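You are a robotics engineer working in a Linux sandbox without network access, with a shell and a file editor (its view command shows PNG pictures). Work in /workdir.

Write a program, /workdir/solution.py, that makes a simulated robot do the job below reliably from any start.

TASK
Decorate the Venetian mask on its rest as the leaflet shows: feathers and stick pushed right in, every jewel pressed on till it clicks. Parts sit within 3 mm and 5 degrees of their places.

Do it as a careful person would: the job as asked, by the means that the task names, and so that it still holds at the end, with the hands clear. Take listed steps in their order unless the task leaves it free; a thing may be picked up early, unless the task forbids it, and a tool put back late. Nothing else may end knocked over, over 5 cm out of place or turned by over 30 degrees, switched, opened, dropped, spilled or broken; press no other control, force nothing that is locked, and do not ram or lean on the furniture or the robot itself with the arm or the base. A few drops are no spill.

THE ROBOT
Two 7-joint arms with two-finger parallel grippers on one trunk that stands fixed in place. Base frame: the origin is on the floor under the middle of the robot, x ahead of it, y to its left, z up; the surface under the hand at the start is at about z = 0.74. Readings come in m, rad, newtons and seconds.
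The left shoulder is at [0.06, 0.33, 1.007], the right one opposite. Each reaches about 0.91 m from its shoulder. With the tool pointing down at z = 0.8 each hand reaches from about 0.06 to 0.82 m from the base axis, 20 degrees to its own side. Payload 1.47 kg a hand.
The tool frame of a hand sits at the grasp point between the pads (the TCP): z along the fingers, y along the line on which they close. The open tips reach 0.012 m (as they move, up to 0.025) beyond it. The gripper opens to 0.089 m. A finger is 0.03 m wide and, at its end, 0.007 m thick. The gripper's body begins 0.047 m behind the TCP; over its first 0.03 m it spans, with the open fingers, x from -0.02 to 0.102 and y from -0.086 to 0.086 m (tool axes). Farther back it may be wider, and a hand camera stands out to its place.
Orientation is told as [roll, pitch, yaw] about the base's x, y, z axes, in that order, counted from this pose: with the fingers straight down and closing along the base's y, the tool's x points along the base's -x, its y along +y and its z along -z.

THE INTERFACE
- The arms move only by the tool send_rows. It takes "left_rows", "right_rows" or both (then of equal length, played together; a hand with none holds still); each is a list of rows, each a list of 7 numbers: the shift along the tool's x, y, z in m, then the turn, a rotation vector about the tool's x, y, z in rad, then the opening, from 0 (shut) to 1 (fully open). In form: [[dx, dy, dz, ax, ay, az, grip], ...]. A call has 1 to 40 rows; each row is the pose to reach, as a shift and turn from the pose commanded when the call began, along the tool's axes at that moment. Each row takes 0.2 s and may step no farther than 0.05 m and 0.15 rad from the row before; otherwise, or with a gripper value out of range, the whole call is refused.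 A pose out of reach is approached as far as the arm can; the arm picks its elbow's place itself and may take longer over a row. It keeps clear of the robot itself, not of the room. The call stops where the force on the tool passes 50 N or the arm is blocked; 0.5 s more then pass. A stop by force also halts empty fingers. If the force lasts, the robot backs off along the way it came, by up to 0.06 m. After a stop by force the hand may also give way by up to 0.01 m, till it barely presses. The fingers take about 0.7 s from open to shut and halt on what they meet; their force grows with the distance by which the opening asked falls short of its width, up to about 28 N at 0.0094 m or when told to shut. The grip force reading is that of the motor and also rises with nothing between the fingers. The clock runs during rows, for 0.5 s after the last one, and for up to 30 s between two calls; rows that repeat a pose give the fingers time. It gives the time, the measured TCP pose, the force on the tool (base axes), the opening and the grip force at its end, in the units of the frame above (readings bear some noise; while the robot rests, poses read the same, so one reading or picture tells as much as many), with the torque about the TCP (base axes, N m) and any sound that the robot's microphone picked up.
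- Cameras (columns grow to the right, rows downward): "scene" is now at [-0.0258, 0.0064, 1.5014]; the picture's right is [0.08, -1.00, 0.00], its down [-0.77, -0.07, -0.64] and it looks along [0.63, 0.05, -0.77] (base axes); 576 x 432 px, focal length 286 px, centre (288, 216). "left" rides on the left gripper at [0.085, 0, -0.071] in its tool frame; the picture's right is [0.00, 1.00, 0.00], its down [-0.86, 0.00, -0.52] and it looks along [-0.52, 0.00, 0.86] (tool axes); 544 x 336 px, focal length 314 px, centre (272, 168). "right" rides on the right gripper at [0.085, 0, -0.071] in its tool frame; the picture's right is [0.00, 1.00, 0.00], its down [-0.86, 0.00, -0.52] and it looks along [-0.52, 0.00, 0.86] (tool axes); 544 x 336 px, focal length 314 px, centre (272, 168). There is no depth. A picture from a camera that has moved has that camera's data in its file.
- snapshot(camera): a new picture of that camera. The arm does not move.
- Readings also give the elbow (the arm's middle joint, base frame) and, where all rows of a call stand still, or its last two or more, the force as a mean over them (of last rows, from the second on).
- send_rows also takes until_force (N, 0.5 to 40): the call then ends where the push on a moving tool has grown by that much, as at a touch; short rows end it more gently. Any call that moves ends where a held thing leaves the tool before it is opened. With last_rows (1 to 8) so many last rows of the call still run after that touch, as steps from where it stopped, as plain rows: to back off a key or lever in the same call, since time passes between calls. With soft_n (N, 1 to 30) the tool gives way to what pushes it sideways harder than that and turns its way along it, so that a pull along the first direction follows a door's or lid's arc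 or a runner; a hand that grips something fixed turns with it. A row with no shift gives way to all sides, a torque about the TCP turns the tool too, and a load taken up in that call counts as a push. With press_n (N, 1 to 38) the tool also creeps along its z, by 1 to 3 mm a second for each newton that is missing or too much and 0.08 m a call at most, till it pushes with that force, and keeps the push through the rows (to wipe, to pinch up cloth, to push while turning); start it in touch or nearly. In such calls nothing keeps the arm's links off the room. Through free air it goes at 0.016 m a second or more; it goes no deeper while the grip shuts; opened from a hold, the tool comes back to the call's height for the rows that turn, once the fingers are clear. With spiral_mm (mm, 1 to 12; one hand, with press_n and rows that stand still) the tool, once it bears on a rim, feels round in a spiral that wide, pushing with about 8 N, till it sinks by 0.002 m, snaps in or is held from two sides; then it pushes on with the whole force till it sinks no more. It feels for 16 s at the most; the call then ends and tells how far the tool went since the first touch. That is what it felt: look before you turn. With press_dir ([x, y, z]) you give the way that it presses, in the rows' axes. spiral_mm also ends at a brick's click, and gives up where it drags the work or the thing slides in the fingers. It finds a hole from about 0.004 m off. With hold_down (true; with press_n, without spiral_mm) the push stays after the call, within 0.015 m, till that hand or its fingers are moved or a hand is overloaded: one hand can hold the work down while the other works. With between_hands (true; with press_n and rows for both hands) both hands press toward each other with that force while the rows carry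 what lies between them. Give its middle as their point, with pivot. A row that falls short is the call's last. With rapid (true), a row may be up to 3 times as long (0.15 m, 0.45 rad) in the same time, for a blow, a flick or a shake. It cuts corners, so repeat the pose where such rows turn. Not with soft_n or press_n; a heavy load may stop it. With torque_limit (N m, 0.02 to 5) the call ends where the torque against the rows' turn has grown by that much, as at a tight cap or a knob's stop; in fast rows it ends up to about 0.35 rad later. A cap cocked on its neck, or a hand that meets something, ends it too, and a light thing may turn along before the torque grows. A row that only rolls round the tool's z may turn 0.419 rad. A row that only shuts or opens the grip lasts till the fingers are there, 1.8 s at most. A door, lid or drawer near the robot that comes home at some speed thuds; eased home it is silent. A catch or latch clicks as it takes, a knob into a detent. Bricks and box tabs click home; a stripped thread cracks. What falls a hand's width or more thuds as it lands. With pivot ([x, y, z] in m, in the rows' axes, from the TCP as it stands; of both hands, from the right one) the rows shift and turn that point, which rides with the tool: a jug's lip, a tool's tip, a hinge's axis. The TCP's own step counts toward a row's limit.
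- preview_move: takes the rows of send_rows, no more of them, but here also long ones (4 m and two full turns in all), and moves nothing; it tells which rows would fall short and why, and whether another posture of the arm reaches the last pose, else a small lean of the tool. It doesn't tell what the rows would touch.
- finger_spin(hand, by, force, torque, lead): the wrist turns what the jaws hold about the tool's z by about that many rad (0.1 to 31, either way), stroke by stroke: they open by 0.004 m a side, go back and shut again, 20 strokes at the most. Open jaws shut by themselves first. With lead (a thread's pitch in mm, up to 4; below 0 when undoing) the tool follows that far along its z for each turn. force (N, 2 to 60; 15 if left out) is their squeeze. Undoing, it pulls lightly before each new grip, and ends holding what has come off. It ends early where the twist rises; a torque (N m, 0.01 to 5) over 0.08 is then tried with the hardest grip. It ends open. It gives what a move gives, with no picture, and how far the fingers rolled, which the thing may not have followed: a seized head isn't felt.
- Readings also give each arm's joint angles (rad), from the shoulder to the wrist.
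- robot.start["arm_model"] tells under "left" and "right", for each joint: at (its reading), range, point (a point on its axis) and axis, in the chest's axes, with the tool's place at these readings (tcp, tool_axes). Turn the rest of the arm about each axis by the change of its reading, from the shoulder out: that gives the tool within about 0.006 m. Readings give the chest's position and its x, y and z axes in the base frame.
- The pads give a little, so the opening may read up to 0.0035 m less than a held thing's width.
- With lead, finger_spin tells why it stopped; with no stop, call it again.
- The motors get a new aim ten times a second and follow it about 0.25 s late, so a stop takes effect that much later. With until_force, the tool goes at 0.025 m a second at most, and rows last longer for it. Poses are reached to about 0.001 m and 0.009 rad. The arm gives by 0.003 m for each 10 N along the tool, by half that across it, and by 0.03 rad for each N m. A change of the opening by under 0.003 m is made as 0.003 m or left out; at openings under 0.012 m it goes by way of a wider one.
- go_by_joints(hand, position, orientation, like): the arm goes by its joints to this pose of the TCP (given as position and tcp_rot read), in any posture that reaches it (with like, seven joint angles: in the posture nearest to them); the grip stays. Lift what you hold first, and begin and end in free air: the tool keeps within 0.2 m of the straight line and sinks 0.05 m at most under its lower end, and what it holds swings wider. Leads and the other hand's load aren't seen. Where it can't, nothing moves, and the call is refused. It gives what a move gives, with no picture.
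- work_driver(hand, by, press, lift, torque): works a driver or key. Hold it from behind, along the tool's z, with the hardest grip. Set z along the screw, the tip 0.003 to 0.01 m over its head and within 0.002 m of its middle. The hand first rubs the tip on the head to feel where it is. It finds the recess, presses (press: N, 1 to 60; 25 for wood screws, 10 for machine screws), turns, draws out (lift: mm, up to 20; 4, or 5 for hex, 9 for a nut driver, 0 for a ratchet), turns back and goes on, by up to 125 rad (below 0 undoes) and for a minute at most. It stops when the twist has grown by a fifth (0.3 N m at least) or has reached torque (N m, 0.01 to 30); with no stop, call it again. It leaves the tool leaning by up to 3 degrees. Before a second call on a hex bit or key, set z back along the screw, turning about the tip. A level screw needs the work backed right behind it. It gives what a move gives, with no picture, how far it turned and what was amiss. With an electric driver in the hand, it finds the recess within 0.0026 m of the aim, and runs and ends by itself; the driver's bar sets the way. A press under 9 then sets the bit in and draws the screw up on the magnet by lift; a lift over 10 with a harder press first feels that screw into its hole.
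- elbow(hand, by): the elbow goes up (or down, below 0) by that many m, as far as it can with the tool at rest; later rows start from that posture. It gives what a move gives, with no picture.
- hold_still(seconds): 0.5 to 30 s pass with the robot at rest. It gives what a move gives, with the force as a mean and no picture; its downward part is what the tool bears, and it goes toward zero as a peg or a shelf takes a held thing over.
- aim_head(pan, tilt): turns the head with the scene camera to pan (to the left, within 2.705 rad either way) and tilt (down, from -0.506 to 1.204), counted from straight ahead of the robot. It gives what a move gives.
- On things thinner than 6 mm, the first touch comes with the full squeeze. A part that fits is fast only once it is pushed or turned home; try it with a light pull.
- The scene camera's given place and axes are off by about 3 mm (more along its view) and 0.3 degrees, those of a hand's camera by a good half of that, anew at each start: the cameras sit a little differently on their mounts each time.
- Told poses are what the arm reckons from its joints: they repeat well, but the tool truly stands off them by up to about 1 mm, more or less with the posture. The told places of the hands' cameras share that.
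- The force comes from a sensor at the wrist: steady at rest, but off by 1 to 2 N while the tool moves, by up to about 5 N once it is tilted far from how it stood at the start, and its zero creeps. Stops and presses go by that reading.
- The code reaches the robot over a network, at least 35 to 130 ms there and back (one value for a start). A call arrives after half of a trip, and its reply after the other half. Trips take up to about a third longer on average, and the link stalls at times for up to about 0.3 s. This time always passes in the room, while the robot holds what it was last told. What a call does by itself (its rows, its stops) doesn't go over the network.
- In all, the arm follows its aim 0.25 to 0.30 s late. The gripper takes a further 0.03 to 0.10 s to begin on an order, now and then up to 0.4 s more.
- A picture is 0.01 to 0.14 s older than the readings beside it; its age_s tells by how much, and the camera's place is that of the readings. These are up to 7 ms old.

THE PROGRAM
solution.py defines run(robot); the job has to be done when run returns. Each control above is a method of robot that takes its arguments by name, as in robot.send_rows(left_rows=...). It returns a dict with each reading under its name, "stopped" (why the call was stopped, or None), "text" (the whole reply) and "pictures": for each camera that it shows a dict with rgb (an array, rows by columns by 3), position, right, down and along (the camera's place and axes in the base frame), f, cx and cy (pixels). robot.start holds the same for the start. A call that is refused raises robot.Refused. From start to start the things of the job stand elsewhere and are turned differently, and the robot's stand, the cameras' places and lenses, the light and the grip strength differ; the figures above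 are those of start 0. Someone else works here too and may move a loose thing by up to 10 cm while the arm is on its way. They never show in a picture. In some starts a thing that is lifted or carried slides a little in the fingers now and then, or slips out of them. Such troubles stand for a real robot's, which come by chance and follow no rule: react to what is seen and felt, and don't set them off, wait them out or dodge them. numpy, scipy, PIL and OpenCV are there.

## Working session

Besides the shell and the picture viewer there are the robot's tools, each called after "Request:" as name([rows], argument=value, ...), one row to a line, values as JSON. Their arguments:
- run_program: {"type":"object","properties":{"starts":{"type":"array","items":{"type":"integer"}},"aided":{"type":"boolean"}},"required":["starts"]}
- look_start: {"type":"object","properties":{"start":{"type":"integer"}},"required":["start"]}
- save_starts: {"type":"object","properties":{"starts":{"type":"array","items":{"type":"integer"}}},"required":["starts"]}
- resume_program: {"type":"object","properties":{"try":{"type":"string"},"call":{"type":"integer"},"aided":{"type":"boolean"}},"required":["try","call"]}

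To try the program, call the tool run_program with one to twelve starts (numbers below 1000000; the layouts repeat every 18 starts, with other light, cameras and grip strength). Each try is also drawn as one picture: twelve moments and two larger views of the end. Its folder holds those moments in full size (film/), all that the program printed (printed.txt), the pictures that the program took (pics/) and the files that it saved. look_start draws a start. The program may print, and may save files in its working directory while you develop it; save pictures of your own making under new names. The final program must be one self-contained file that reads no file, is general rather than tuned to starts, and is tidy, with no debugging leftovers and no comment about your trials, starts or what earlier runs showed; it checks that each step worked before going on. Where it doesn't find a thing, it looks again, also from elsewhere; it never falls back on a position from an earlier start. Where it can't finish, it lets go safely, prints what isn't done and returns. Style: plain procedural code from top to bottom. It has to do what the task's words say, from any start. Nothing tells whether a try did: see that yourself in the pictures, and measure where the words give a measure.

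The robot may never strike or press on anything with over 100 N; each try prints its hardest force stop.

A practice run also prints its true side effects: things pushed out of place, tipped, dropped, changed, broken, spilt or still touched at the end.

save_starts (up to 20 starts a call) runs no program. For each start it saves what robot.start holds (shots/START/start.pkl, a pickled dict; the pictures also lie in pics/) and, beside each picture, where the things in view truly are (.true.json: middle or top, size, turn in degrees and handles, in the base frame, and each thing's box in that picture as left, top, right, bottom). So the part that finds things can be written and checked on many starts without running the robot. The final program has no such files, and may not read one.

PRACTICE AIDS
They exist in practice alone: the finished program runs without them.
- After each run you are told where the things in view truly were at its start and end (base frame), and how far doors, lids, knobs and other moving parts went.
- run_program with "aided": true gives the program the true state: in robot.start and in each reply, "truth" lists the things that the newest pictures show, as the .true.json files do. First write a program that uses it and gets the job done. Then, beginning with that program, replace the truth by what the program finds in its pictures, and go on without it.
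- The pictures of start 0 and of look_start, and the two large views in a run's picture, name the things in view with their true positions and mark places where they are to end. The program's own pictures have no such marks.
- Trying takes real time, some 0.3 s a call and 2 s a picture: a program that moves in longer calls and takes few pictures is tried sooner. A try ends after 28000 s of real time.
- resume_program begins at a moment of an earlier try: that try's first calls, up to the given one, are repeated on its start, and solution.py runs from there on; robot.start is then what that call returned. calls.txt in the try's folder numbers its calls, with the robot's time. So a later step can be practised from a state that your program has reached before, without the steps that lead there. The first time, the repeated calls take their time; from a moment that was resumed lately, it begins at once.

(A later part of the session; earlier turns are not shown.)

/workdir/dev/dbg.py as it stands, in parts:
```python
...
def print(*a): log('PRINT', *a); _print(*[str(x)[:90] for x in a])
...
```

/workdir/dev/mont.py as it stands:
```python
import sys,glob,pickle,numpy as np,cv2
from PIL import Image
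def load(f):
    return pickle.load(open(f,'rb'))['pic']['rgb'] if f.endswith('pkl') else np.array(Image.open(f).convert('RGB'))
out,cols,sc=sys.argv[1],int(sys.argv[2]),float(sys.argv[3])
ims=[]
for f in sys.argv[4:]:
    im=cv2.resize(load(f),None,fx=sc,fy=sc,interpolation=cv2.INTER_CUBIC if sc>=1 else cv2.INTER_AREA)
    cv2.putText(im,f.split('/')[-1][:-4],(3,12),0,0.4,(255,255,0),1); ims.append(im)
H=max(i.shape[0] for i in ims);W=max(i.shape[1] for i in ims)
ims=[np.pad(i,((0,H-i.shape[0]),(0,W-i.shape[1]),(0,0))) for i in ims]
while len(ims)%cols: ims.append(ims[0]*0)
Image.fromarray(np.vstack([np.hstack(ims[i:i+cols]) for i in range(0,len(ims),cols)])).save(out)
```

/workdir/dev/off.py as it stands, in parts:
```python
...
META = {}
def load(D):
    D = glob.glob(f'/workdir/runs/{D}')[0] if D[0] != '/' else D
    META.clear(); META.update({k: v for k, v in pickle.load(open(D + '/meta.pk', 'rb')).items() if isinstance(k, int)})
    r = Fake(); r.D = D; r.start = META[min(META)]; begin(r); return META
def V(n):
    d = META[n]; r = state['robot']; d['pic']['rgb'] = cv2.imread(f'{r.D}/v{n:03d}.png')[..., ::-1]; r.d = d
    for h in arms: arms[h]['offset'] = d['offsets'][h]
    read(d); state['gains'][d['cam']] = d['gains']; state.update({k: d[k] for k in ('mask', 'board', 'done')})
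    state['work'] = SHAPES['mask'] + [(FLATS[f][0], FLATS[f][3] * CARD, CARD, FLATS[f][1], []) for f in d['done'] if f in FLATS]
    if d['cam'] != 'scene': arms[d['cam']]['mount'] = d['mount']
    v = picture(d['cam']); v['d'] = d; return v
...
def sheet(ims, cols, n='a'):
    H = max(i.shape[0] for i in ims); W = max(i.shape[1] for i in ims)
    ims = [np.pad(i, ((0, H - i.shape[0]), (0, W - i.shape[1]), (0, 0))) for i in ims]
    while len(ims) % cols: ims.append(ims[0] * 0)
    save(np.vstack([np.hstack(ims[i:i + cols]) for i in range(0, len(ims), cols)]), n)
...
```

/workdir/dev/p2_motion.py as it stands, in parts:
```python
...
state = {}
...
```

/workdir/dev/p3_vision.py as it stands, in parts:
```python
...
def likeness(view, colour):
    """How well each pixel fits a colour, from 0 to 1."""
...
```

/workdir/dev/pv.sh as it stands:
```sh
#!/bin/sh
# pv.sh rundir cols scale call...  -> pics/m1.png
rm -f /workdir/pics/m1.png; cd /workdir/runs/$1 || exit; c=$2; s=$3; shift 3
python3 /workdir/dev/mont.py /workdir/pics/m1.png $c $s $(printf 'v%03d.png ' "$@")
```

```bash
cd /workdir/dev; ./pv.sh 022_start41 2 1.4 139 145 217 224; sed -n 230,593p ../runs/022_start41/log.txt | cut -c1-150 | grep -v "  search\|truth card" | head -330
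```

```text
[224]   fit work 1 0.13 (0.0 -0.3 0.0 0.0 -0.0 0.1)
[224]   fit work 1 0.66 (-2.2 -0.4 0.0 0.0 -0.0 -0.9)
[224]   SIGHT orange feather (-0.3 -0.2 -1.1 -0.0 -0.3 0.1)
[224]       truth orange feather (152.1 -0.8 11.2) -90.0 7
[226]     mv r 3 (105.4 -3.0 16.3) F (1.6 0.5 0.6) w 7.9 T
[228]   fit orange feather 1 0.86 (74.4 -1.3 3.7 0.0 -6.9 -1.0)
[228]   fit work 1 0.69 (-2.2 -0.6 0.0 0.0 -0.0 -0.9)
[228]   SIGHT orange feather (-0.3 -0.2 -1.3 -0.0 -0.5 0.0)
[228]       truth orange feather (149.1 -3.8 12.2) -91.0 6
[230]     mv r 3 (86.1 -1.9 14.0) F (1.5 0.7 0.7) w 7.9 T
[234]   fit orange feather 1 0.84 (50.2 -1.3 -11.7 -0.2 1.4 -0.9)
[234]   fit work 1 0.80 (-2.0 -1.4 -0.0 0.0 -0.0 -0.6)
[234]   CHECK orange feather (1.4 0.5 -0.0 -0.2 -0.6 -0.2)
[234]       truth orange feather (125.1 -2.8 -13.8) -91.0 2
[234] STEP teal feather t 428.9 cpu 11
[234]   fit teal feather 1 0.91 (22.5 -208.1 -10.2 -0.0 0.1 -90.0)
[236]   fit teal feather 1 0.63 (22.5 -202.5 -10.5 -0.0 -0.1 -90.1)
[238]   fit teal feather 2 0.78 (21.0 -206.7 -15.1 -0.0 -0.9 -89.9)
[238]   fit teal feather 1 0.93 (21.0 -205.0 -12.0 -0.0 0.0 -90.0)
[240]     mv r 2.5 (21.4 -240.7 13.4) F (0.9 -0.1 1.1) w 17.6 
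[241]   take right (21.2 -240.6 13.5 -0.2 -15.0 -89.9) off (0.1 -0.0 0.8) w 8.0 7.9 28.3
[245]   fit teal feather 1 0.86 (58.9 -53.1 3.3 0.1 -7.2 -34.5)
[245]   fit work 1 0.62 (-2.2 -1.3 -0.0 0.0 -0.0 -0.3)
[245]   SIGHT teal feather (-0.3 -0.2 -1.1 -0.0 -0.3 0.1)
[245]       truth teal feather (121.1 -95.8 13.2) -124.0 7
[247]     mv r 3 (84.4 -69.5 18.0) F (1.7 -0.6 0.9) w 7.9 T
[249]   fit teal feather 1 0.76 (58.6 -52.7 3.4 0.2 -8.1 -33.8)
[249]   fit work 1 0.63 (-2.1 -0.1 -0.0 0.0 0.0 0.0)
[249]   SIGHT teal feather (-0.2 -0.2 -1.8 -0.0 -1.2 0.1)
[249]       truth teal feather (121.1 -93.8 13.2) -124.0 7
[251]     mv r 3 (83.9 -67.1 17.3) F (1.5 0.5 0.8) w 7.9 T
[253]   fit teal feather 1 0.84 (59.4 -51.5 4.4 0.1 -7.0 -33.6)
[253]   fit work 1 0.68 (-0.9 -0.9 -0.0 0.0 0.0 0.0)
[253]   SIGHT teal feather (-0.2 -0.2 -1.3 -0.0 -0.6 0.0)
[253]       truth teal feather (122.1 -92.8 13.2) -124.0 7
[255]     mv r 3 (84.7 -69.5 19.2) F (1.7 -0.2 0.8) w 7.9 T
[257]   fit teal feather 1 0.95 (61.1 -51.0 3.1 -0.1 -7.4 -33.6)
[257]   fit work 1 0.47 (-2.1 -0.8 -0.0 0.0 0.0 0.5)
[257]   fit work 1 0.71 (-2.1 0.3 -0.0 0.0 0.0 0.6)
[257]   SIGHT teal feather (-0.2 -0.2 -1.2 -0.0 -0.6 0.0)
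[257]       truth teal feather (124.1 -92.8 13.2) -124.0 7
[259]     mv r 3 (69.6 -55.6 13.9) F (1.7 0.2 1.1) w 7.9 T
[260]     mv r 6 (69.4 -55.7 13.9) F (1.1 -1.5 1.7) w 7.9 T
[264]   fit teal feather 1 0.81 (39.2 -36.2 -11.5 0.1 1.5 -33.0)
[264]   fit work 1 0.66 (-1.6 0.3 -0.0 0.0 0.0 0.6)
[264]   CHECK teal feather (0.9 0.2 -0.0 0.1 -0.5 0.2)
[264]       truth teal feather (103.1 -77.8 -13.8) -123.0 2
[264] STEP crown t 479.2 cpu 11
[264]   fit crown 1 0.11 (93.1 -563.8 -13.0 0.0 0.0 6.8)
[264]   fit crown 1 0.21 (-58.2 73.7 -11.8 0.0 0.0 -39.3)
[264]   fit crown 1 0.00 (-276.2 -465.8 -13.0 0.0 0.0 105.0)
[264]   fit crown 1 0.00 (-312.6 -184.7 -13.0 0.0 0.0 -115.0)
[264]   fit crown 1 0.76 (43.9 330.2 -13.4 -0.1 0.1 -0.2)
[267]   fit crown 1 0.97 (43.9 329.8 -13.6 0.2 -0.1 -0.2)
[269]   fit crown 2 0.96 (43.9 329.8 -13.9 0.0 -0.1 -0.2)
[269]   fit crown 1 0.96 (43.8 329.8 -13.9 0.0 -0.1 -0.2)
[271]     mv l 2.5 (100.6 379.9 1.3) F (-0.2 0.1 -0.1) w 62.6 
[272]   take left (101.0 379.8 1.5 -0.1 0.1 61.8) off (0.1 0.7 0.2) w 53.1 54.4 16.6
[276]   fit crown 1 0.90 (-1.2 0.5 24.7 -0.3 -0.1 0.6)
[276]   fit work 1 0.98 (0.1 0.3 -0.0 0.0 0.0 0.2)
[276]   SIGHT crown (-0.3 -0.3 -0.0 -0.0 -0.2 0.1)
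[276]       truth lilac crown (42.1 -0.8 22.2) -89.0 0
[278]     mv l 2 (57.9 50.6 31.6) F (-0.3 0.0 -0.2) w 54.4 T
[280]   fit crown 1 0.89 (0.4 0.5 24.5 -0.3 -0.0 -0.0)
[280]   fit work 1 0.97 (0.6 0.3 -0.0 0.0 0.0 0.0)
[280]   SIGHT crown (-0.3 -0.2 0.1 -0.1 -0.1 0.0)
[280]       truth lilac crown (43.1 -0.8 21.2) -90.0 0
[282]     mv l 2 (59.0 50.7 22.0) F (-0.2 -0.2 0.2) w 54.4 T
[286]   fit crown 1 0.92 (1.0 0.4 4.2 0.2 -0.1 -0.1)
[286]   fit work 1 0.97 (0.9 0.4 0.0 0.0 0.0 0.0)
[286]   CHECK crown (0.2 -0.0 0.3 0.2 -0.1 -0.1)
[286]       truth lilac crown (44.1 -0.8 1.2) -90.0 0
[286] STEP left brow t 518.5 cpu 12
[286]   fit left brow 1 0.25 (-10.6 -381.8 -13.2 -0.0 0.0 37.2)
[286]   fit left brow 1 0.13 (-41.6 -115.1 -12.7 -0.0 0.0 10.2)
[286]   fit left brow 1 0.06 (-20.5 -378.5 -12.9 0.0 -0.0 35.3)
[286]   fit left brow 1 0.19 (-14.9 -380.3 -11.8 -0.0 -0.0 39.4)
[286]   fit left brow 1 0.83 (-35.0 268.2 -12.5 -0.0 0.0 0.1)
[288]   fit left brow 1 0.95 (-35.5 267.6 -14.3 0.2 0.1 -0.0)
[290]   fit left brow 2 0.95 (-35.6 267.7 -14.0 0.2 0.1 -0.0)
[290]   fit left brow 1 0.96 (-35.5 267.8 -14.0 0.2 0.1 -0.1)
[292]     mv l 2.5 (-6.9 373.2 5.8) F (-0.2 -0.2 0.0) w 43.9 
[293]   take left (-6.4 372.8 5.9 -0.1 -0.3 89.5) off (0.4 0.1 0.7) w 34.0 33.8 16.4
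[297]   fit left brow 1 0.84 (3.4 -0.8 22.9 0.8 0.4 1.1)
[297]   fit work 1 0.92 (1.2 0.4 0.0 0.0 0.0 0.1)
[297]   SIGHT left brow (2.3 -1.5 -1.3 1.0 0.6 1.1)
[297]       truth left yellow brow (5.1 66.2 19.2) -89.0 1
[299]     mv l 2 (28.7 107.2 24.9) F (0.0 -0.4 0.3) w 33.8 T
[303]   fit left brow 1 0.96 (0.4 1.2 2.5 0.8 -0.3 -0.1)
[303]   fit work 1 0.93 (0.9 0.6 0.0 0.0 0.0 -0.1)
[303]   CHECK left brow (-0.4 0.6 -0.6 0.8 -0.3 -0.1)
[303]       truth left yellow brow (4.1 67.2 1.2) -90.0 0
[303] STEP right brow t 546.7 cpu 13
[303]   fit right brow 1 0.83 (-50.5 -268.9 -13.1 -0.0 0.0 -0.0)
[306]   fit right brow 1 0.95 (-51.4 -268.0 -14.2 -0.1 -0.0 -0.0)
[308]   fit right brow 2 0.96 (-51.8 -268.1 -15.2 -0.4 -0.1 0.1)
[308]   fit right brow 1 0.97 (-51.8 -268.1 -15.2 -0.4 -0.1 0.1)
[310]     mv r 2.5 (-22.6 -372.9 4.9) F (0.7 0.4 0.6) w 43.6 
[311]   take right (-22.8 -372.9 5.2 -0.0 -0.5 -89.7) off (0.3 0.0 0.8) w 34.0 33.8 15.9
[315]   fit right brow 1 0.97 (0.8 0.9 24.3 -0.0 -0.2 -0.4)
[315]   fit work 1 0.92 (0.7 0.7 0.0 0.0 0.0 -0.1)
[315]   SIGHT right brow (0.9 0.4 -0.2 -0.1 -0.1 -0.7)
[315]       truth right yellow brow (4.1 -67.8 22.2) -91.0 0
[317]     mv r 2 (29.2 -104.8 24.4) F (0.2 0.2 1.3) w 33.8 
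[321]   fit right brow 1 0.95 (0.8 0.3 2.8 -0.5 -0.3 -0.3)
[321]   fit work 1 0.96 (0.6 0.7 0.0 0.0 0.0 -0.1)
[321]   CHECK right brow (0.0 -0.4 -0.6 -0.5 -0.3 -0.1)
[321]       truth right yellow brow (5.1 -67.8 1.2) -90.0 0
[321] STEP left frill t 580.5 cpu 13
[321]   fit left frill 1 0.65 (45.4 -153.2 -12.4 -0.0 -0.0 99.1)
[321]   fit left frill 1 0.72 (44.5 -151.3 -13.4 -0.0 0.0 98.9)
[321]   fit left frill 1 0.61 (42.2 -147.9 -13.9 0.0 0.0 101.0)
[321]   fit left frill 1 0.70 (42.9 -150.3 -12.0 0.0 -0.1 100.7)
[321]   fit left frill 1 0.80 (31.6 106.7 -12.2 0.0 -0.0 -0.0)
[324]   fit left frill 1 0.94 (30.4 105.3 -12.3 -0.2 0.0 -0.1)
[326]   fit left frill 2 0.94 (31.0 105.4 -13.4 0.0 -0.0 -0.0)
[326]   fit left frill 1 0.94 (31.0 105.4 -13.4 0.0 -0.0 -0.0)
[328]     mv l 2.5 (-21.3 202.0 5.1) F (-0.3 -0.1 -0.2) w 46.1 
[329]   take left (-21.1 201.9 5.3 0.0 0.2 46.3) off (-0.2 0.2 -0.0) w 36.3 36.7 16.6
[333]   fit left frill 1 0.41 (-0.6 -0.6 24.8 -1.7 2.7 -0.2)
[333] PRINT left frill: it has shifted in the fingers
[337]     mv l 2.5 (-21.5 202.0 10.6) F (-0.1 -0.1 0.1) w 36.7 T
[339]   fit left frill 1 0.65 (45.4 -153.2 -12.4 -0.0 -0.0 99.1)
[339]   fit left frill 1 0.72 (44.5 -151.3 -13.4 -0.0 0.0 98.9)
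[339]   fit left frill 1 0.61 (42.2 -147.9 -13.9 0.0 0.0 101.0)
[339]   fit left frill 1 0.70 (42.9 -150.3 -12.0 0.0 -0.1 100.7)
[339]   fit left frill 1 0.18 (46.4 101.4 -14.0 0.0 0.0 -45.6)
[339]   fit left frill 1 0.13 (124.0 300.3 -13.0 -0.0 -0.0 140.3)
[339]   fit left frill 1 0.00 (-356.5 153.9 -13.0 0.0 0.0 -55.0)
[339]   fit left frill 1 0.00 (-187.1 37.2 -13.0 0.0 0.0 10.0)
[339]   fit left frill 1 0.25 (-16.9 275.9 -13.0 0.0 -0.0 -144.9)
[339]   fit left frill 1 0.69 (45.4 -149.0 -12.1 -0.1 0.1 99.4)
[339]   fit left frill 1 0.00 (-186.7 -111.9 -13.0 0.0 0.0 10.0)
[339]   fit left frill 1 0.68 (45.9 -151.5 -12.2 -0.0 -0.0 98.8)
[339]   fit left frill 1 0.74 (45.1 -151.1 -12.7 -0.1 0.0 99.0)
[341]   fit left frill 1 0.98 (31.6 107.1 -13.7 0.0 0.0 -0.3)
[343]   fit left frill 1 0.94 (31.1 106.7 -12.8 -0.2 -0.1 -0.5)
[345]   fit left frill 2 0.93 (30.8 106.6 -12.1 -0.4 -0.1 -0.5)
[345]   fit left frill 1 0.92 (30.8 106.6 -12.1 -0.4 -0.1 -0.4)
[347]     mv l 2.5 (-20.7 203.0 5.6) F (-0.2 -0.1 -0.1) w 46.4 
[348]   take left (-20.6 203.1 5.7 -0.2 0.2 46.3) off (-0.2 -0.3 -0.2) w 36.3 36.7 16.8
[352]   fit left frill 1 0.78 (1.1 1.3 24.3 0.1 -0.2 0.2)
[352]   fit work 1 0.89 (1.6 0.7 0.0 0.0 0.0 -0.0)
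[352]   SIGHT left frill (0.9 0.8 0.0 0.0 -0.0 0.6)
[352]       truth left pink frill (-39.9 100.2 20.2) -90.0 1
[354]     mv l 2 (-50.8 96.9 25.1) F (-0.5 -0.2 0.3) w 36.7 T
[358]   fit left frill 1 0.93 (3.0 1.8 4.7 0.1 0.1 0.7)
[358]   fit work 1 0.91 (1.6 0.8 0.0 0.0 0.0 -0.1)
[358]   CHECK left frill (-0.2 0.4 0.9 0.1 0.1 0.9)
[358]       truth left pink frill (-38.9 99.2 1.2) -89.0 0
[358] STEP right frill t 649.9 cpu 14
[358]   fit right frill 1 0.34 (-32.3 215.6 -13.2 0.0 0.0 114.4)
[358]   fit right frill 1 0.80 (-7.2 -108.1 -12.7 0.0 0.0 -0.3)
[361]   fit right frill 1 0.91 (-9.2 -105.7 -13.2 0.2 0.2 -0.1)
[363]   fit right frill 2 0.92 (-9.2 -106.3 -14.2 -0.1 -0.0 0.0)
[363]   fit right frill 1 0.92 (-9.1 -106.4 -14.2 -0.1 -0.0 0.0)
[365]     mv r 2.5 (-60.8 -202.8 4.2) F (-0.5 0.6 0.7) w 46.8 
[366]   take right (-61.1 -202.8 4.2 0.0 0.0 -46.5) off (-0.1 -0.1 -0.4) w 36.3 36.7 16.6
[370]   fit right frill 1 0.79 (4.1 -1.0 24.3 0.1 -0.2 -1.6)
[370]   fit work 1 0.93 (0.7 0.6 0.0 0.0 0.0 -0.4)
[370]   SIGHT right frill (2.4 -1.9 0.4 0.1 -0.1 -1.7)
[370]       truth right pink frill (-38.9 -100.8 21.2) -92.0 0
[372]     mv r 2 (-52.1 -95.2 24.3) F (0.7 0.5 0.9) w 36.7 T
[376]   fit right frill 1 0.93 (1.0 0.1 4.4 0.0 0.0 -1.0)
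[376]   fit work 1 0.91 (0.9 0.4 0.0 0.0 0.0 -0.4)
[376]   CHECK right frill (-0.9 0.1 0.4 -0.0 0.0 -0.6)
[376]       truth right pink frill (-40.9 -99.8 1.2) -91.0 0
[376] STEP petal t 683.3 cpu 15
[376]   fit petal 1 0.96 (117.5 195.1 -13.0 0.0 -0.0 177.3)
[379]   fit petal 1 0.55 (119.1 198.9 -13.5 0.2 -0.1 -178.0)
[379]   fit petal 1 0.23 (106.1 -537.5 -13.0 -0.0 -0.0 -4.9)
[379]   fit petal 1 0.00 (-228.7 47.7 -13.0 0.0 0.0 170.0)
[379]   fit petal 1 0.00 (-227.4 -152.3 -13.0 0.0 0.0 170.0)
[379]   fit petal 1 0.00 (-317.7 -642.3 -13.0 0.0 0.0 45.0)
[379]   fit petal 1 0.00 (-28.8 191.5 -13.0 0.0 0.0 45.0)
[379]   fit petal 1 0.00 (117.2 195.0 -13.0 0.0 0.0 180.0)
[379]   fit petal 1 0.00 (-271.2 253.1 -13.0 0.0 0.0 -145.0)
[379]   fit petal 1 0.00 (-225.6 142.9 -13.0 0.0 0.0 -170.0)
[379]   fit petal 1 0.00 (116.0 195.7 -13.0 0.0 0.0 180.0)
[379]   fit petal 1 0.00 (-225.0 246.8 -13.0 0.0 0.0 170.0)
[379]   fit petal 1 0.12 (68.1 -490.2 -12.4 -0.0 0.0 -55.0)
[379]   fit petal 1 0.00 (-26.2 -225.4 -13.0 0.0 0.0 140.0)
[381]   fit petal 1 0.89 (62.5 197.9 -13.2 -0.0 0.0 0.0)
[383]   fit petal 1 0.99 (62.3 197.6 -13.5 -0.0 -0.1 -0.1)
[385]   fit petal 2 0.99 (62.2 197.7 -13.8 0.1 0.1 0.0)
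[385]   fit petal 1 0.99 (62.3 197.8 -13.8 0.1 0.1 -0.0)
[387]     mv l 2.5 (90.6 198.0 3.9) F (0.0 -0.2 -0.4) w 56.5 
[388]   take left (90.5 198.0 3.7 -0.1 -0.1 180.0) off (-0.1 0.3 -0.1) w 46.2 46.1 16.0
[392]   fit petal 1 0.80 (0.7 0.5 23.7 0.2 -0.2 -0.6)
[392]   fit work 1 0.72 (0.6 0.7 0.0 0.0 0.0 -0.4)
[392]   SIGHT petal (-0.3 0.1 0.0 0.2 -0.1 -0.1)
[392]       truth pink petal (29.1 -0.8 21.2) -90.0 0
[394]     mv l 2 (29.6 1.0 28.0) F (0.0 -0.3 0.0) w 46.1 T
[398]   fit petal 1 0.86 (1.6 0.5 8.8 -0.1 0.3 0.1)
[398]   fit work 1 0.84 (0.7 0.6 0.0 0.0 0.0 -0.3)
[398]   CHECK petal (0.9 0.1 0.6 -0.1 0.3 0.4)
[398]       truth pink petal (29.1 -0.8 5.2) -90.0 0
[398] STEP upper middle t 727.0 cpu 16
[404]   jewel pearl 2 0.93 (-124.2 285.1 -19.4) moved (-0.1 0.0 -0.2) tilt 0 az 0 err (-0.5 1.8 0.4) white T0
[407]   jewel pearl 3 0.90 (-124.2 285.2 -19.4) moved (-0.0 0.1 0.0) tilt 0 az 0 err (-0.5 1.9 0.4) white T0
[409]     mv l 2.5 (-131.1 285.1 -0.3) F (0.0 -0.2 -0.1) w 20.5 T
[411]   take left (-130.7 285.0 1.7 0.0 0.1 179.9) off (0.5 -0.2 4.2) w 14.0 14.0 28.0
[415]   jewel pearl 1 0.42 (48.1 1.0 36.3) moved (0.1 0.1 -0.0) tilt 0 az 0 err (-1.0 0.8 0.1) white T0
[415]   fit work 1 0.80 (0.6 0.6 0.0 0.0 0.0 -0.5)
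[417]     mv l 3 (41.1 0.7 37.5) F (0.0 -0.2 0.2) w 14.0 T
[418]     mv l 28 (40.8 0.6 34.1) F (-0.2 0.0 0.2) w 14.0 T
[423]     mv l 2.5 (47.7 0.3 48.6) F (-0.2 0.0 -0.1) w 0.0 T
[424]     mv l 39 (47.6 0.3 47.5) F (-1.4 0.0 2.5) w 0.0 T heard: snap
[425] STEP lower middle t 773.4 cpu 17
[429]   jewel red 2 0.89 (-113.4 61.7 -19.1) moved (-0.1 -0.2 0.2) tilt 0 az 0 err (-0.6 1.4 0.7) red j T0
[432]   jewel red 3 0.89 (-113.4 61.8 -19.3) moved (-0.0 0.1 -0.2) tilt 0 az 0 err (-0.6 1.5 0.5) red j T0
[434]     mv l 2.5 (-120.4 61.9 -0.2) F (0.1 0.0 -0.1) w 25.9 T
[436]   take left (-120.3 62.1 1.6 0.2 0.1 179.9) off (0.1 0.2 4.1) w 19.0 18.7 28.2
[440]   jewel red 1 0.40 (19.5 0.3 36.3) moved (-0.4 0.1 0.0) tilt 0 az 0 err (-0.6 1.1 1.1) red j T0
[440]   fit work 1 0.80 (0.5 0.9 0.0 0.0 0.0 -0.3)
[442]     mv l 3 (12.6 0.6 37.3) F (0.2 -0.1 0.4) w 18.7 T
[443]     mv l 28 (12.2 0.8 33.9) F (1.5 -1.7 0.0) w 18.7 T heard: snap
[445] STEP right crown t 804.9 cpu 18
[449]   jewel green 2 0.88 (-113.3 106.9 -18.7) moved (0.0 -0.1 0.2) tilt 0 az 0 err (-0.4 1.6 2.1) green T0
[452]   jewel green 3 0.85 (-113.3 106.8 -18.7) moved (-0.0 -0.1 0.1) tilt 0 az 0 err (-0.5 1.5 2.2) green T0
[454]     mv l 2.5 (-120.7 106.6 -0.3) F (-0.5 -0.1 -0.2) w 20.9 T
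[456]   take left (-120.6 106.8 2.0 0.2 -0.2 179.9) off (-0.3 -0.0 4.5) w 14.0 14.0 28.2
[460]   jewel green 1 0.41 (37.6 -37.3 31.6) moved (0.1 -0.1 0.0) tilt 0 az 0 err (-0.4 1.5 1.4) green T1
[460]   fit work 1 0.86 (0.2 0.7 0.0 -0.0 0.0 0.4)
[462]     mv l 3 (37.4 -44.2 33.5) F (-0.1 -0.1 0.0) w 14.0 T
[463]     mv l 28 (37.2 -44.2 29.7) F (0.0 -1.7 -0.1) w 14.0 T heard: snap
[465] STEP left crown t 838.3 cpu 19
[469]   jewel green 2 0.93 (-158.3 106.7 -18.9) moved (-0.0 -0.2 0.1) tilt 0 az 0 err (-0.5 1.4 1.9) green T0
[472]   jewel green 3 0.91 (-158.3 106.7 -18.9) moved (0.0 -0.0 -0.0) tilt 0 az 0 err (-0.4 1.4 1.9) green T0
[474]     mv l 2.5 (-165.4 106.7 -0.3) F (-0.4 -0.1 -0.3) w 20.5 T
[476]   take left (-165.4 106.6 1.7 -0.2 0.2 179.7) off (-0.1 -0.1 4.2) w 14.0 14.0 28.0
[480]   jewel green 1 0.40 (37.0 38.8 31.9) moved (0.1 -0.0 -0.0) tilt 0 az 0 err (-0.1 1.6 1.8) green T0
[480]   fit work 1 0.86 (0.5 1.3 0.0 -0.0 0.0 0.5)
[482]     mv l 3 (37.0 46.4 33.4) F (-0.5 -0.8 0.3) w 14.0 T
[483]     mv l 28 (36.9 46.5 30.3) F (-0.9 -0.6 1.0) w 14.0 T
[488]     mv l 2.5 (37.0 40.4 42.9) F (-0.4 -0.1 0.0) w 0.0 T
[489]     mv l 39 (36.7 40.2 41.6) F (-1.9 0.4 2.5) w 0.0 T heard: snap
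[490] STEP right outer brow t 886.1 cpu 20
[494]   jewel blue 2 0.84 (-113.3 151.9 -18.8) moved (-0.0 -0.1 0.6) tilt 0 az 0 err (-0.5 1.6 2.0) blue  T0
[497]   jewel blue 3 0.82 (-113.3 151.9 -19.0) moved (0.0 -0.1 -0.1) tilt 0 az 0 err (-0.5 1.6 1.9) blue  T0
[499]     mv l 2.5 (-119.9 151.4 -0.2) F (-0.5 0.0 -0.2) w 20.9 T
[501]   take left (-119.8 151.4 1.7 0.1 0.1 180.0) off (0.5 -0.5 4.2) w 14.0 14.0 27.9
[505]   jewel blue 1 0.95 (24.0 -88.9 32.8) moved (-0.0 0.0 -0.0) tilt 0 az 0 err (-1.0 0.9 1.6) blue  T0
[505]   fit work 1 0.86 (0.4 1.0 0.0 -0.0 0.0 0.1)
[507]     mv l 3 (20.6 -95.5 33.0) F (-0.5 -0.3 0.2) w 14.0 T
[508]     mv l 28 (19.5 -95.6 29.8) F (-0.3 -0.8 -0.5) w 14.0 T heard: snap
[510] STEP right inner brow t 922.0 cpu 22
[514]   jewel blue 2 0.84 (-113.1 181.9 -18.7) moved (-0.0 -0.1 0.6) tilt 0 az 0 err (-0.4 1.7 2.2) blue  T0
[517]   jewel blue 3 0.85 (-113.1 182.0 -18.9) moved (0.0 0.0 -0.2) tilt 0 az 0 err (-0.3 1.7 1.9) blue  T0
[519]     mv l 2.5 (-119.9 181.7 -0.4) F (-0.7 -0.1 -0.1) w 20.9 T
[521]   take left (-119.8 181.9 2.0 0.1 -0.0 180.0) off (0.3 -0.1 4.5) w 14.0 14.0 27.8
[525]   jewel blue 1 0.89 (11.2 -41.1 32.2) moved (-0.0 0.0 -0.0) tilt 0 az 0 err (-0.9 1.7 2.0) blue  T0
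[525]   fit work 1 0.85 (0.7 1.0 0.0 -0.0 0.0 0.2)
[527]     mv l 3 (6.8 -45.7 33.5) F (-0.4 -0.3 0.1) w 14.0 T
[528]     mv l 28 (6.0 -46.3 29.7) F (-1.2 -0.3 0.8) w 14.0 T heard: snap
[530] STEP left inner brow t 956.7 cpu 23
[534]   jewel blue 2 0.47 (-215.4 199.9 -29.9) moved (-0.2 -0.2 -0.1) tilt 0 az 0 err (-0.7 1.5 1.9) blue  T0
[538]   jewel blue 2 0.44 (-207.5 147.0 -29.5) moved (-0.1 -0.3 0.1) tilt 0 az 0 err (-0.7 1.6 2.3) blue  T0
[546]   jewel teal 2 0.78 (-210.8 254.5 -31.3) moved (-0.1 0.3 0.2) tilt 129 az -68 err (-0.1 1.1 0.5) teal  T128
[557]   jewel pearl 2 0.04 (-142.0 -251.0 -19.4) moved (0.0 -0.2 0.5) tilt 0 az 0 err (65.1 -396.3 12.4) blue  T0
[569]   jewel pearl 2 0.00 (-43.9 -294.1 -20.0) moved (0.3 0.4 0.5) tilt 0 az 0 err (-67.8 -202.3 -30.2) blue  T0
[585]   jewel pearl 2 0.21 (104.2 -502.7 -28.3) moved (0.9 0.7 1.0) tilt 180 az 0 err (311.5 -647.9 3.5) blue  T0
[585] PRINT left inner brow: its jewel was not found
[589]   jewel blue 2 0.53 (-216.2 199.5 -30.0) moved (-0.1 -0.1 0.0) tilt 0 az 0 err (-1.5 1.2 1.8) blue  T0
[592]   jewel blue 3 0.53 (-216.2 199.6 -30.3) moved (0.0 0.0 -0.3) tilt 0 az 0 err (-1.4 1.2 1.5) blue  T0
[594]     mv r 2.5 (-222.7 199.0 -11.8) F (-0.1 0.4 1.6) w 21.2 T
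[596]   take right (-222.6 199.1 -9.9 0.0 -0.1 179.9) off (0.6 -0.5 3.6) w 14.0 13.7 27.7
[600]   jewel blue 1 0.63 (11.5 42.2 32.4) moved (0.2 0.1 -0.0) tilt 0 az 0 err (-26.6 5.0 22.2) green T0
[600]   fit work 1 0.87 (0.6 1.0 0.0 -0.0 0.0 0.0)
[602]     mv r 3 (7.2 46.7 32.7) F (-0.3 1.1 2.1) w 13.7 T
[603]     mv r 28 (5.9 46.7 29.1) F (-1.2 -0.1 2.8) w 13.7 T heard: snap
[605] STEP left outer brow t 1085.8 cpu 31
[610]   jewel blue 2 0.38 (-207.3 147.0 -29.3) moved (-0.1 -0.3 0.1) tilt 0 az 0 err (-0.5 1.7 2.5) blue  T0
[614]   jewel teal 2 0.78 (-211.1 254.4 -31.5) moved (-0.0 0.2 0.1) tilt 129 az -67 err (-223.3 213.0 -41.6) blue  T0
[629]   jewel pearl 2 0.12 (-142.1 -255.7 -18.4) moved (0.3 0.2 0.2) tilt 0 az 0 err (65.0 -401.0 13.4) blue  T0
[641]   jewel pearl 2 0.00 (-43.6 -296.7 -19.2) moved (0.0 0.0 0.9) tilt 0 az 0 err (-67.5 -204.9 -29.4) blue  T0
[657]   jewel pearl 2 0.21 (104.6 -502.5 -28.2) moved (0.9 0.3 0.5) tilt 180 az 0 err (311.9 -647.6 3.7) blue  T0
[657] PRINT left outer brow: its jewel was not found
[662]   jewel blue 2 0.36 (-207.6 146.9 -30.0) moved (-0.2 -0.4 0.0) tilt 0 az 0 err (-0.8 1.6 1.8) blue  T0
[666]   jewel teal 2 0.79 (-211.2 254.6 -31.3) moved (-0.1 0.2 0.1) tilt 129 az -68 err (-0.5 1.2 0.5) teal  T128
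[673]   jewel pearl 2 0.23 (104.4 -502.4 -28.6) moved (0.6 0.3 0.4) tilt 180 az 0 err (315.8 -755.6 3.2) teal  T128
[689]   jewel pearl 2 0.00 (-44.3 -293.4 -20.1) moved (0.4 0.4 0.4) tilt 0 az 0 err (-68.1 -201.6 -30.3) blue  T0
[702]   jewel pearl 2 0.26 (60.7 51.9 -17.8) moved (1.3 0.1 1.7) tilt 180 az 0 err (22.5 14.7 -28.0) green T0
[708] PRINT left outer brow: its jewel was not found
[712]   jewel blue 2 0.43 (-207.5 146.9 -29.7) moved (0.0 -0.3 0.2) tilt 0 az 0 err (-0.7 1.5 2.1) blue  T0
[716]   jewel teal 2 0.79 (-211.1 254.4 -31.4) moved (-0.1 0.2 0.1) tilt 129 az -67 err (-0.4 1.0 0.4) teal  T128
[729]   jewel pearl 2 0.20 (104.7 -502.8 -28.3) moved (0.9 0.7 0.8) tilt 180 az 0 err (316.0 -755.9 3.5) teal  T128
[748] PRINT left outer brow: its jewel was not found
[752]   jewel blue 2 0.41 (-207.6 146.9 -29.9) moved (-0.1 -0.3 0.1) tilt 0 az 0 err (-0.7 1.5 2.0) blue  T0
[756]   jewel teal 2 0.78 (-211.2 254.4 -31.6) moved (-0.4 0.1 0.3) tilt 130 az -66 err (-0.5 1.1 0.2) teal  T128
[769]   jewel pearl 2 0.24 (104.5 -502.3 -28.6) moved (0.6 0.3 0.4) tilt 180 az 0 err (315.8 -755.4 3.2) teal  T128
[783]   jewel pearl 2 0.00 (-44.8 -294.5 -19.3) moved (0.2 0.0 1.1) tilt 0 az 0 err (-68.7 -202.7 -29.4) blue  T0
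[794] PRINT left outer brow: its jewel was not found
[798]   jewel blue 2 0.41 (-207.3 146.9 -29.7) moved (-0.1 -0.3 0.1) tilt 0 az 0 err (-0.5 1.5 2.1) blue  T0
[802]   jewel teal 2 0.77 (-211.1 254.6 -31.5) moved (-0.1 0.2 0.1) tilt 130 az -68 err (-0.4 1.2 0.4) teal  T128
[815]   jewel pearl 2 0.18 (104.7 -503.0 -28.5) moved (1.0 0.6 0.7) tilt 180 az 0 err (316.1 -756.1 3.4) teal  T128
[823]   jewel pearl 2 0.00 (-136.4 -356.1 -19.8) moved (-0.9 0.5 -0.3) tilt 0 az 0 err (74.8 -609.4 12.1) teal  T128
[833]   jewel pearl 2 0.00 (-44.3 -293.4 -20.0) moved (0.3 0.3 0.4) tilt 0 az 0 err (-68.2 -201.6 -30.2) blue  T0
[844] PRINT left outer brow: its jewel was not found
[846]       truth purple feather (104.1 76.2 -14.8) -57.0 3
[846]       truth orange feather (127.1 -2.8 -14.8) -92.0 3
[846]       truth teal feather (103.1 -77.8 -14.8) -123.0 3
[846]       truth gold stick (-106.9 -136.8 -15.8) 122.0 3
```

View /workdir/pics/m1.png

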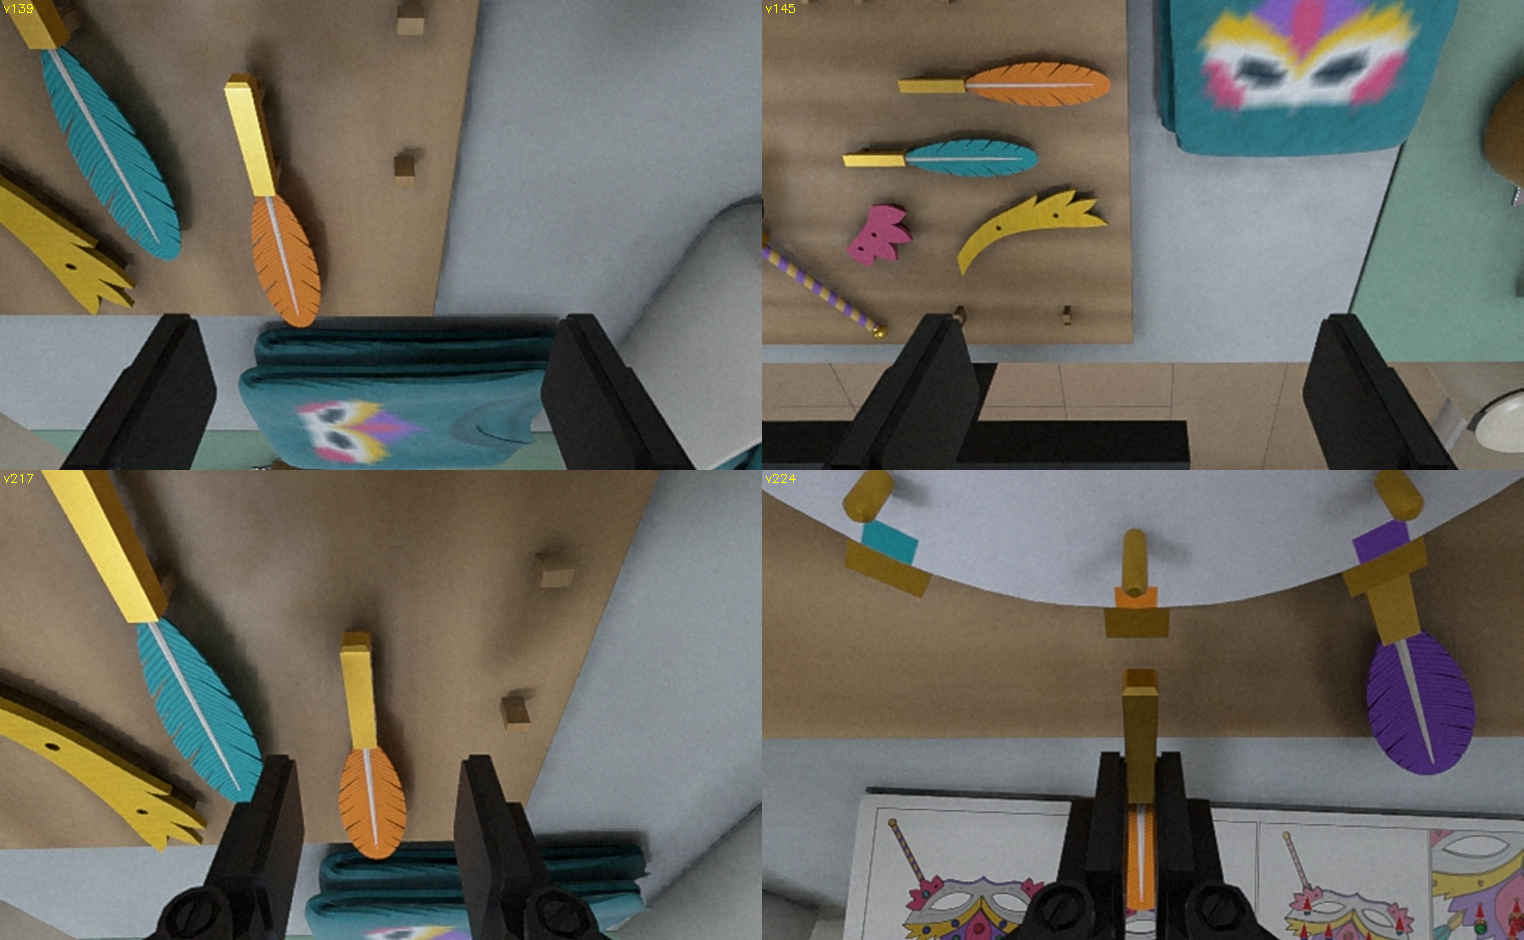

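```bash
cd /workdir/dev; cat > c20.py <<'E'
from off import *
ims=[]
for D,n in (('022_start41',139),('022_start41',141),('022_start43',None),('022_start37',None)):
    load(D)
    if n is None: n=[k for k,d in META.items() if d['name']=='orange feather' and d['where']=='look_at_part'][0]
    v=V(n); print(D,n,state['gains'])
    ims+= [v['rgb'], np.dstack([likeness(v,'orange'),likeness(v,'gold'),0*v['clear']])*255, np.dstack([v['hsv'][1]]*3)*255]
sheet(ims,3)
E
python3 c20.py; grep -h -A3 "orange feather" ../runs/022_start43/log.txt | grep -v "search" | awk '$6>0.5 || /PRINT/' | head -30
```

```text
022_start41 139 {'scene': array([1., 1., 1.]), 'left': array([1., 1., 1.]), 'right': array([1.04, 1.01, 0.95])}
022_start41 141 {'scene': array([1., 1., 1.]), 'left': array([1., 1., 1.]), 'right': array([1.04, 1.01, 0.95])}
022_start43 87 {'scene': array([1., 1., 1.]), 'left': array([1., 1., 1.]), 'right': array([1.04, 1.  , 0.96])}
022_start37 146 {'scene': array([1., 1., 1.]), 'left': array([1., 1., 1.]), 'right': array([1.  , 1.02, 0.98])}
[81] STEP orange feather t 159.7 cpu 2
[81]   fit orange feather 1 0.55 (75.9 -263.3 -10.0 -0.0 -0.1 -89.8)
[83]   fit orange feather 1 0.52 (75.6 -262.8 -9.8 -0.0 -0.1 -89.7)
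[85]   fit orange feather 1 0.96 (76.3 -264.8 -8.3 -0.1 -0.0 -90.1)
[112] PRINT orange feather: it was not found
[121]   fit orange feather 1 0.96 (76.2 -264.8 -8.5 -0.1 0.0 -90.1)
[127]   fit orange feather 1 0.55 (77.6 -265.0 -12.4 -0.0 0.0 -91.2)
[144] PRINT orange feather: it was not found
[153]   fit orange feather 1 0.95 (75.9 -265.1 -9.4 -0.0 -0.0 -89.9)
[159]   fit orange feather 1 0.52 (75.4 -263.3 -10.0 -0.0 -0.1 -89.6)
[174] PRINT orange feather: it was not found
[174]   fit orange feather 1 0.52 (75.4 -263.3 -10.0 -0.0 -0.1 -89.6)
[183]   fit orange feather 1 0.97 (76.1 -264.6 -8.7 -0.1 -0.0 -90.0)
[189]   fit orange feather 1 0.53 (75.8 -263.3 -9.7 -0.0 -0.1 -89.5)
[191]   fit orange feather 1 0.53 (-73.4 260.4 -11.8 0.0 -0.0 34.2)
[204] PRINT orange feather: it was not found
[204]   fit orange feather 1 0.53 (-73.4 260.4 -11.8 0.0 -0.0 34.2)
[204]   fit orange feather 1 0.53 (75.8 -263.3 -9.7 -0.0 -0.1 -89.5)
[213]   fit orange feather 1 0.94 (75.4 -264.8 -9.1 -0.0 0.0 -89.9)
[219]   fit orange feather 1 0.53 (75.8 -263.0 -9.7 -0.0 -0.1 -89.7)
[234] PRINT orange feather: it was not found
[236]       truth purple feather (101.1 78.0 -13.2) -56.0 2
```

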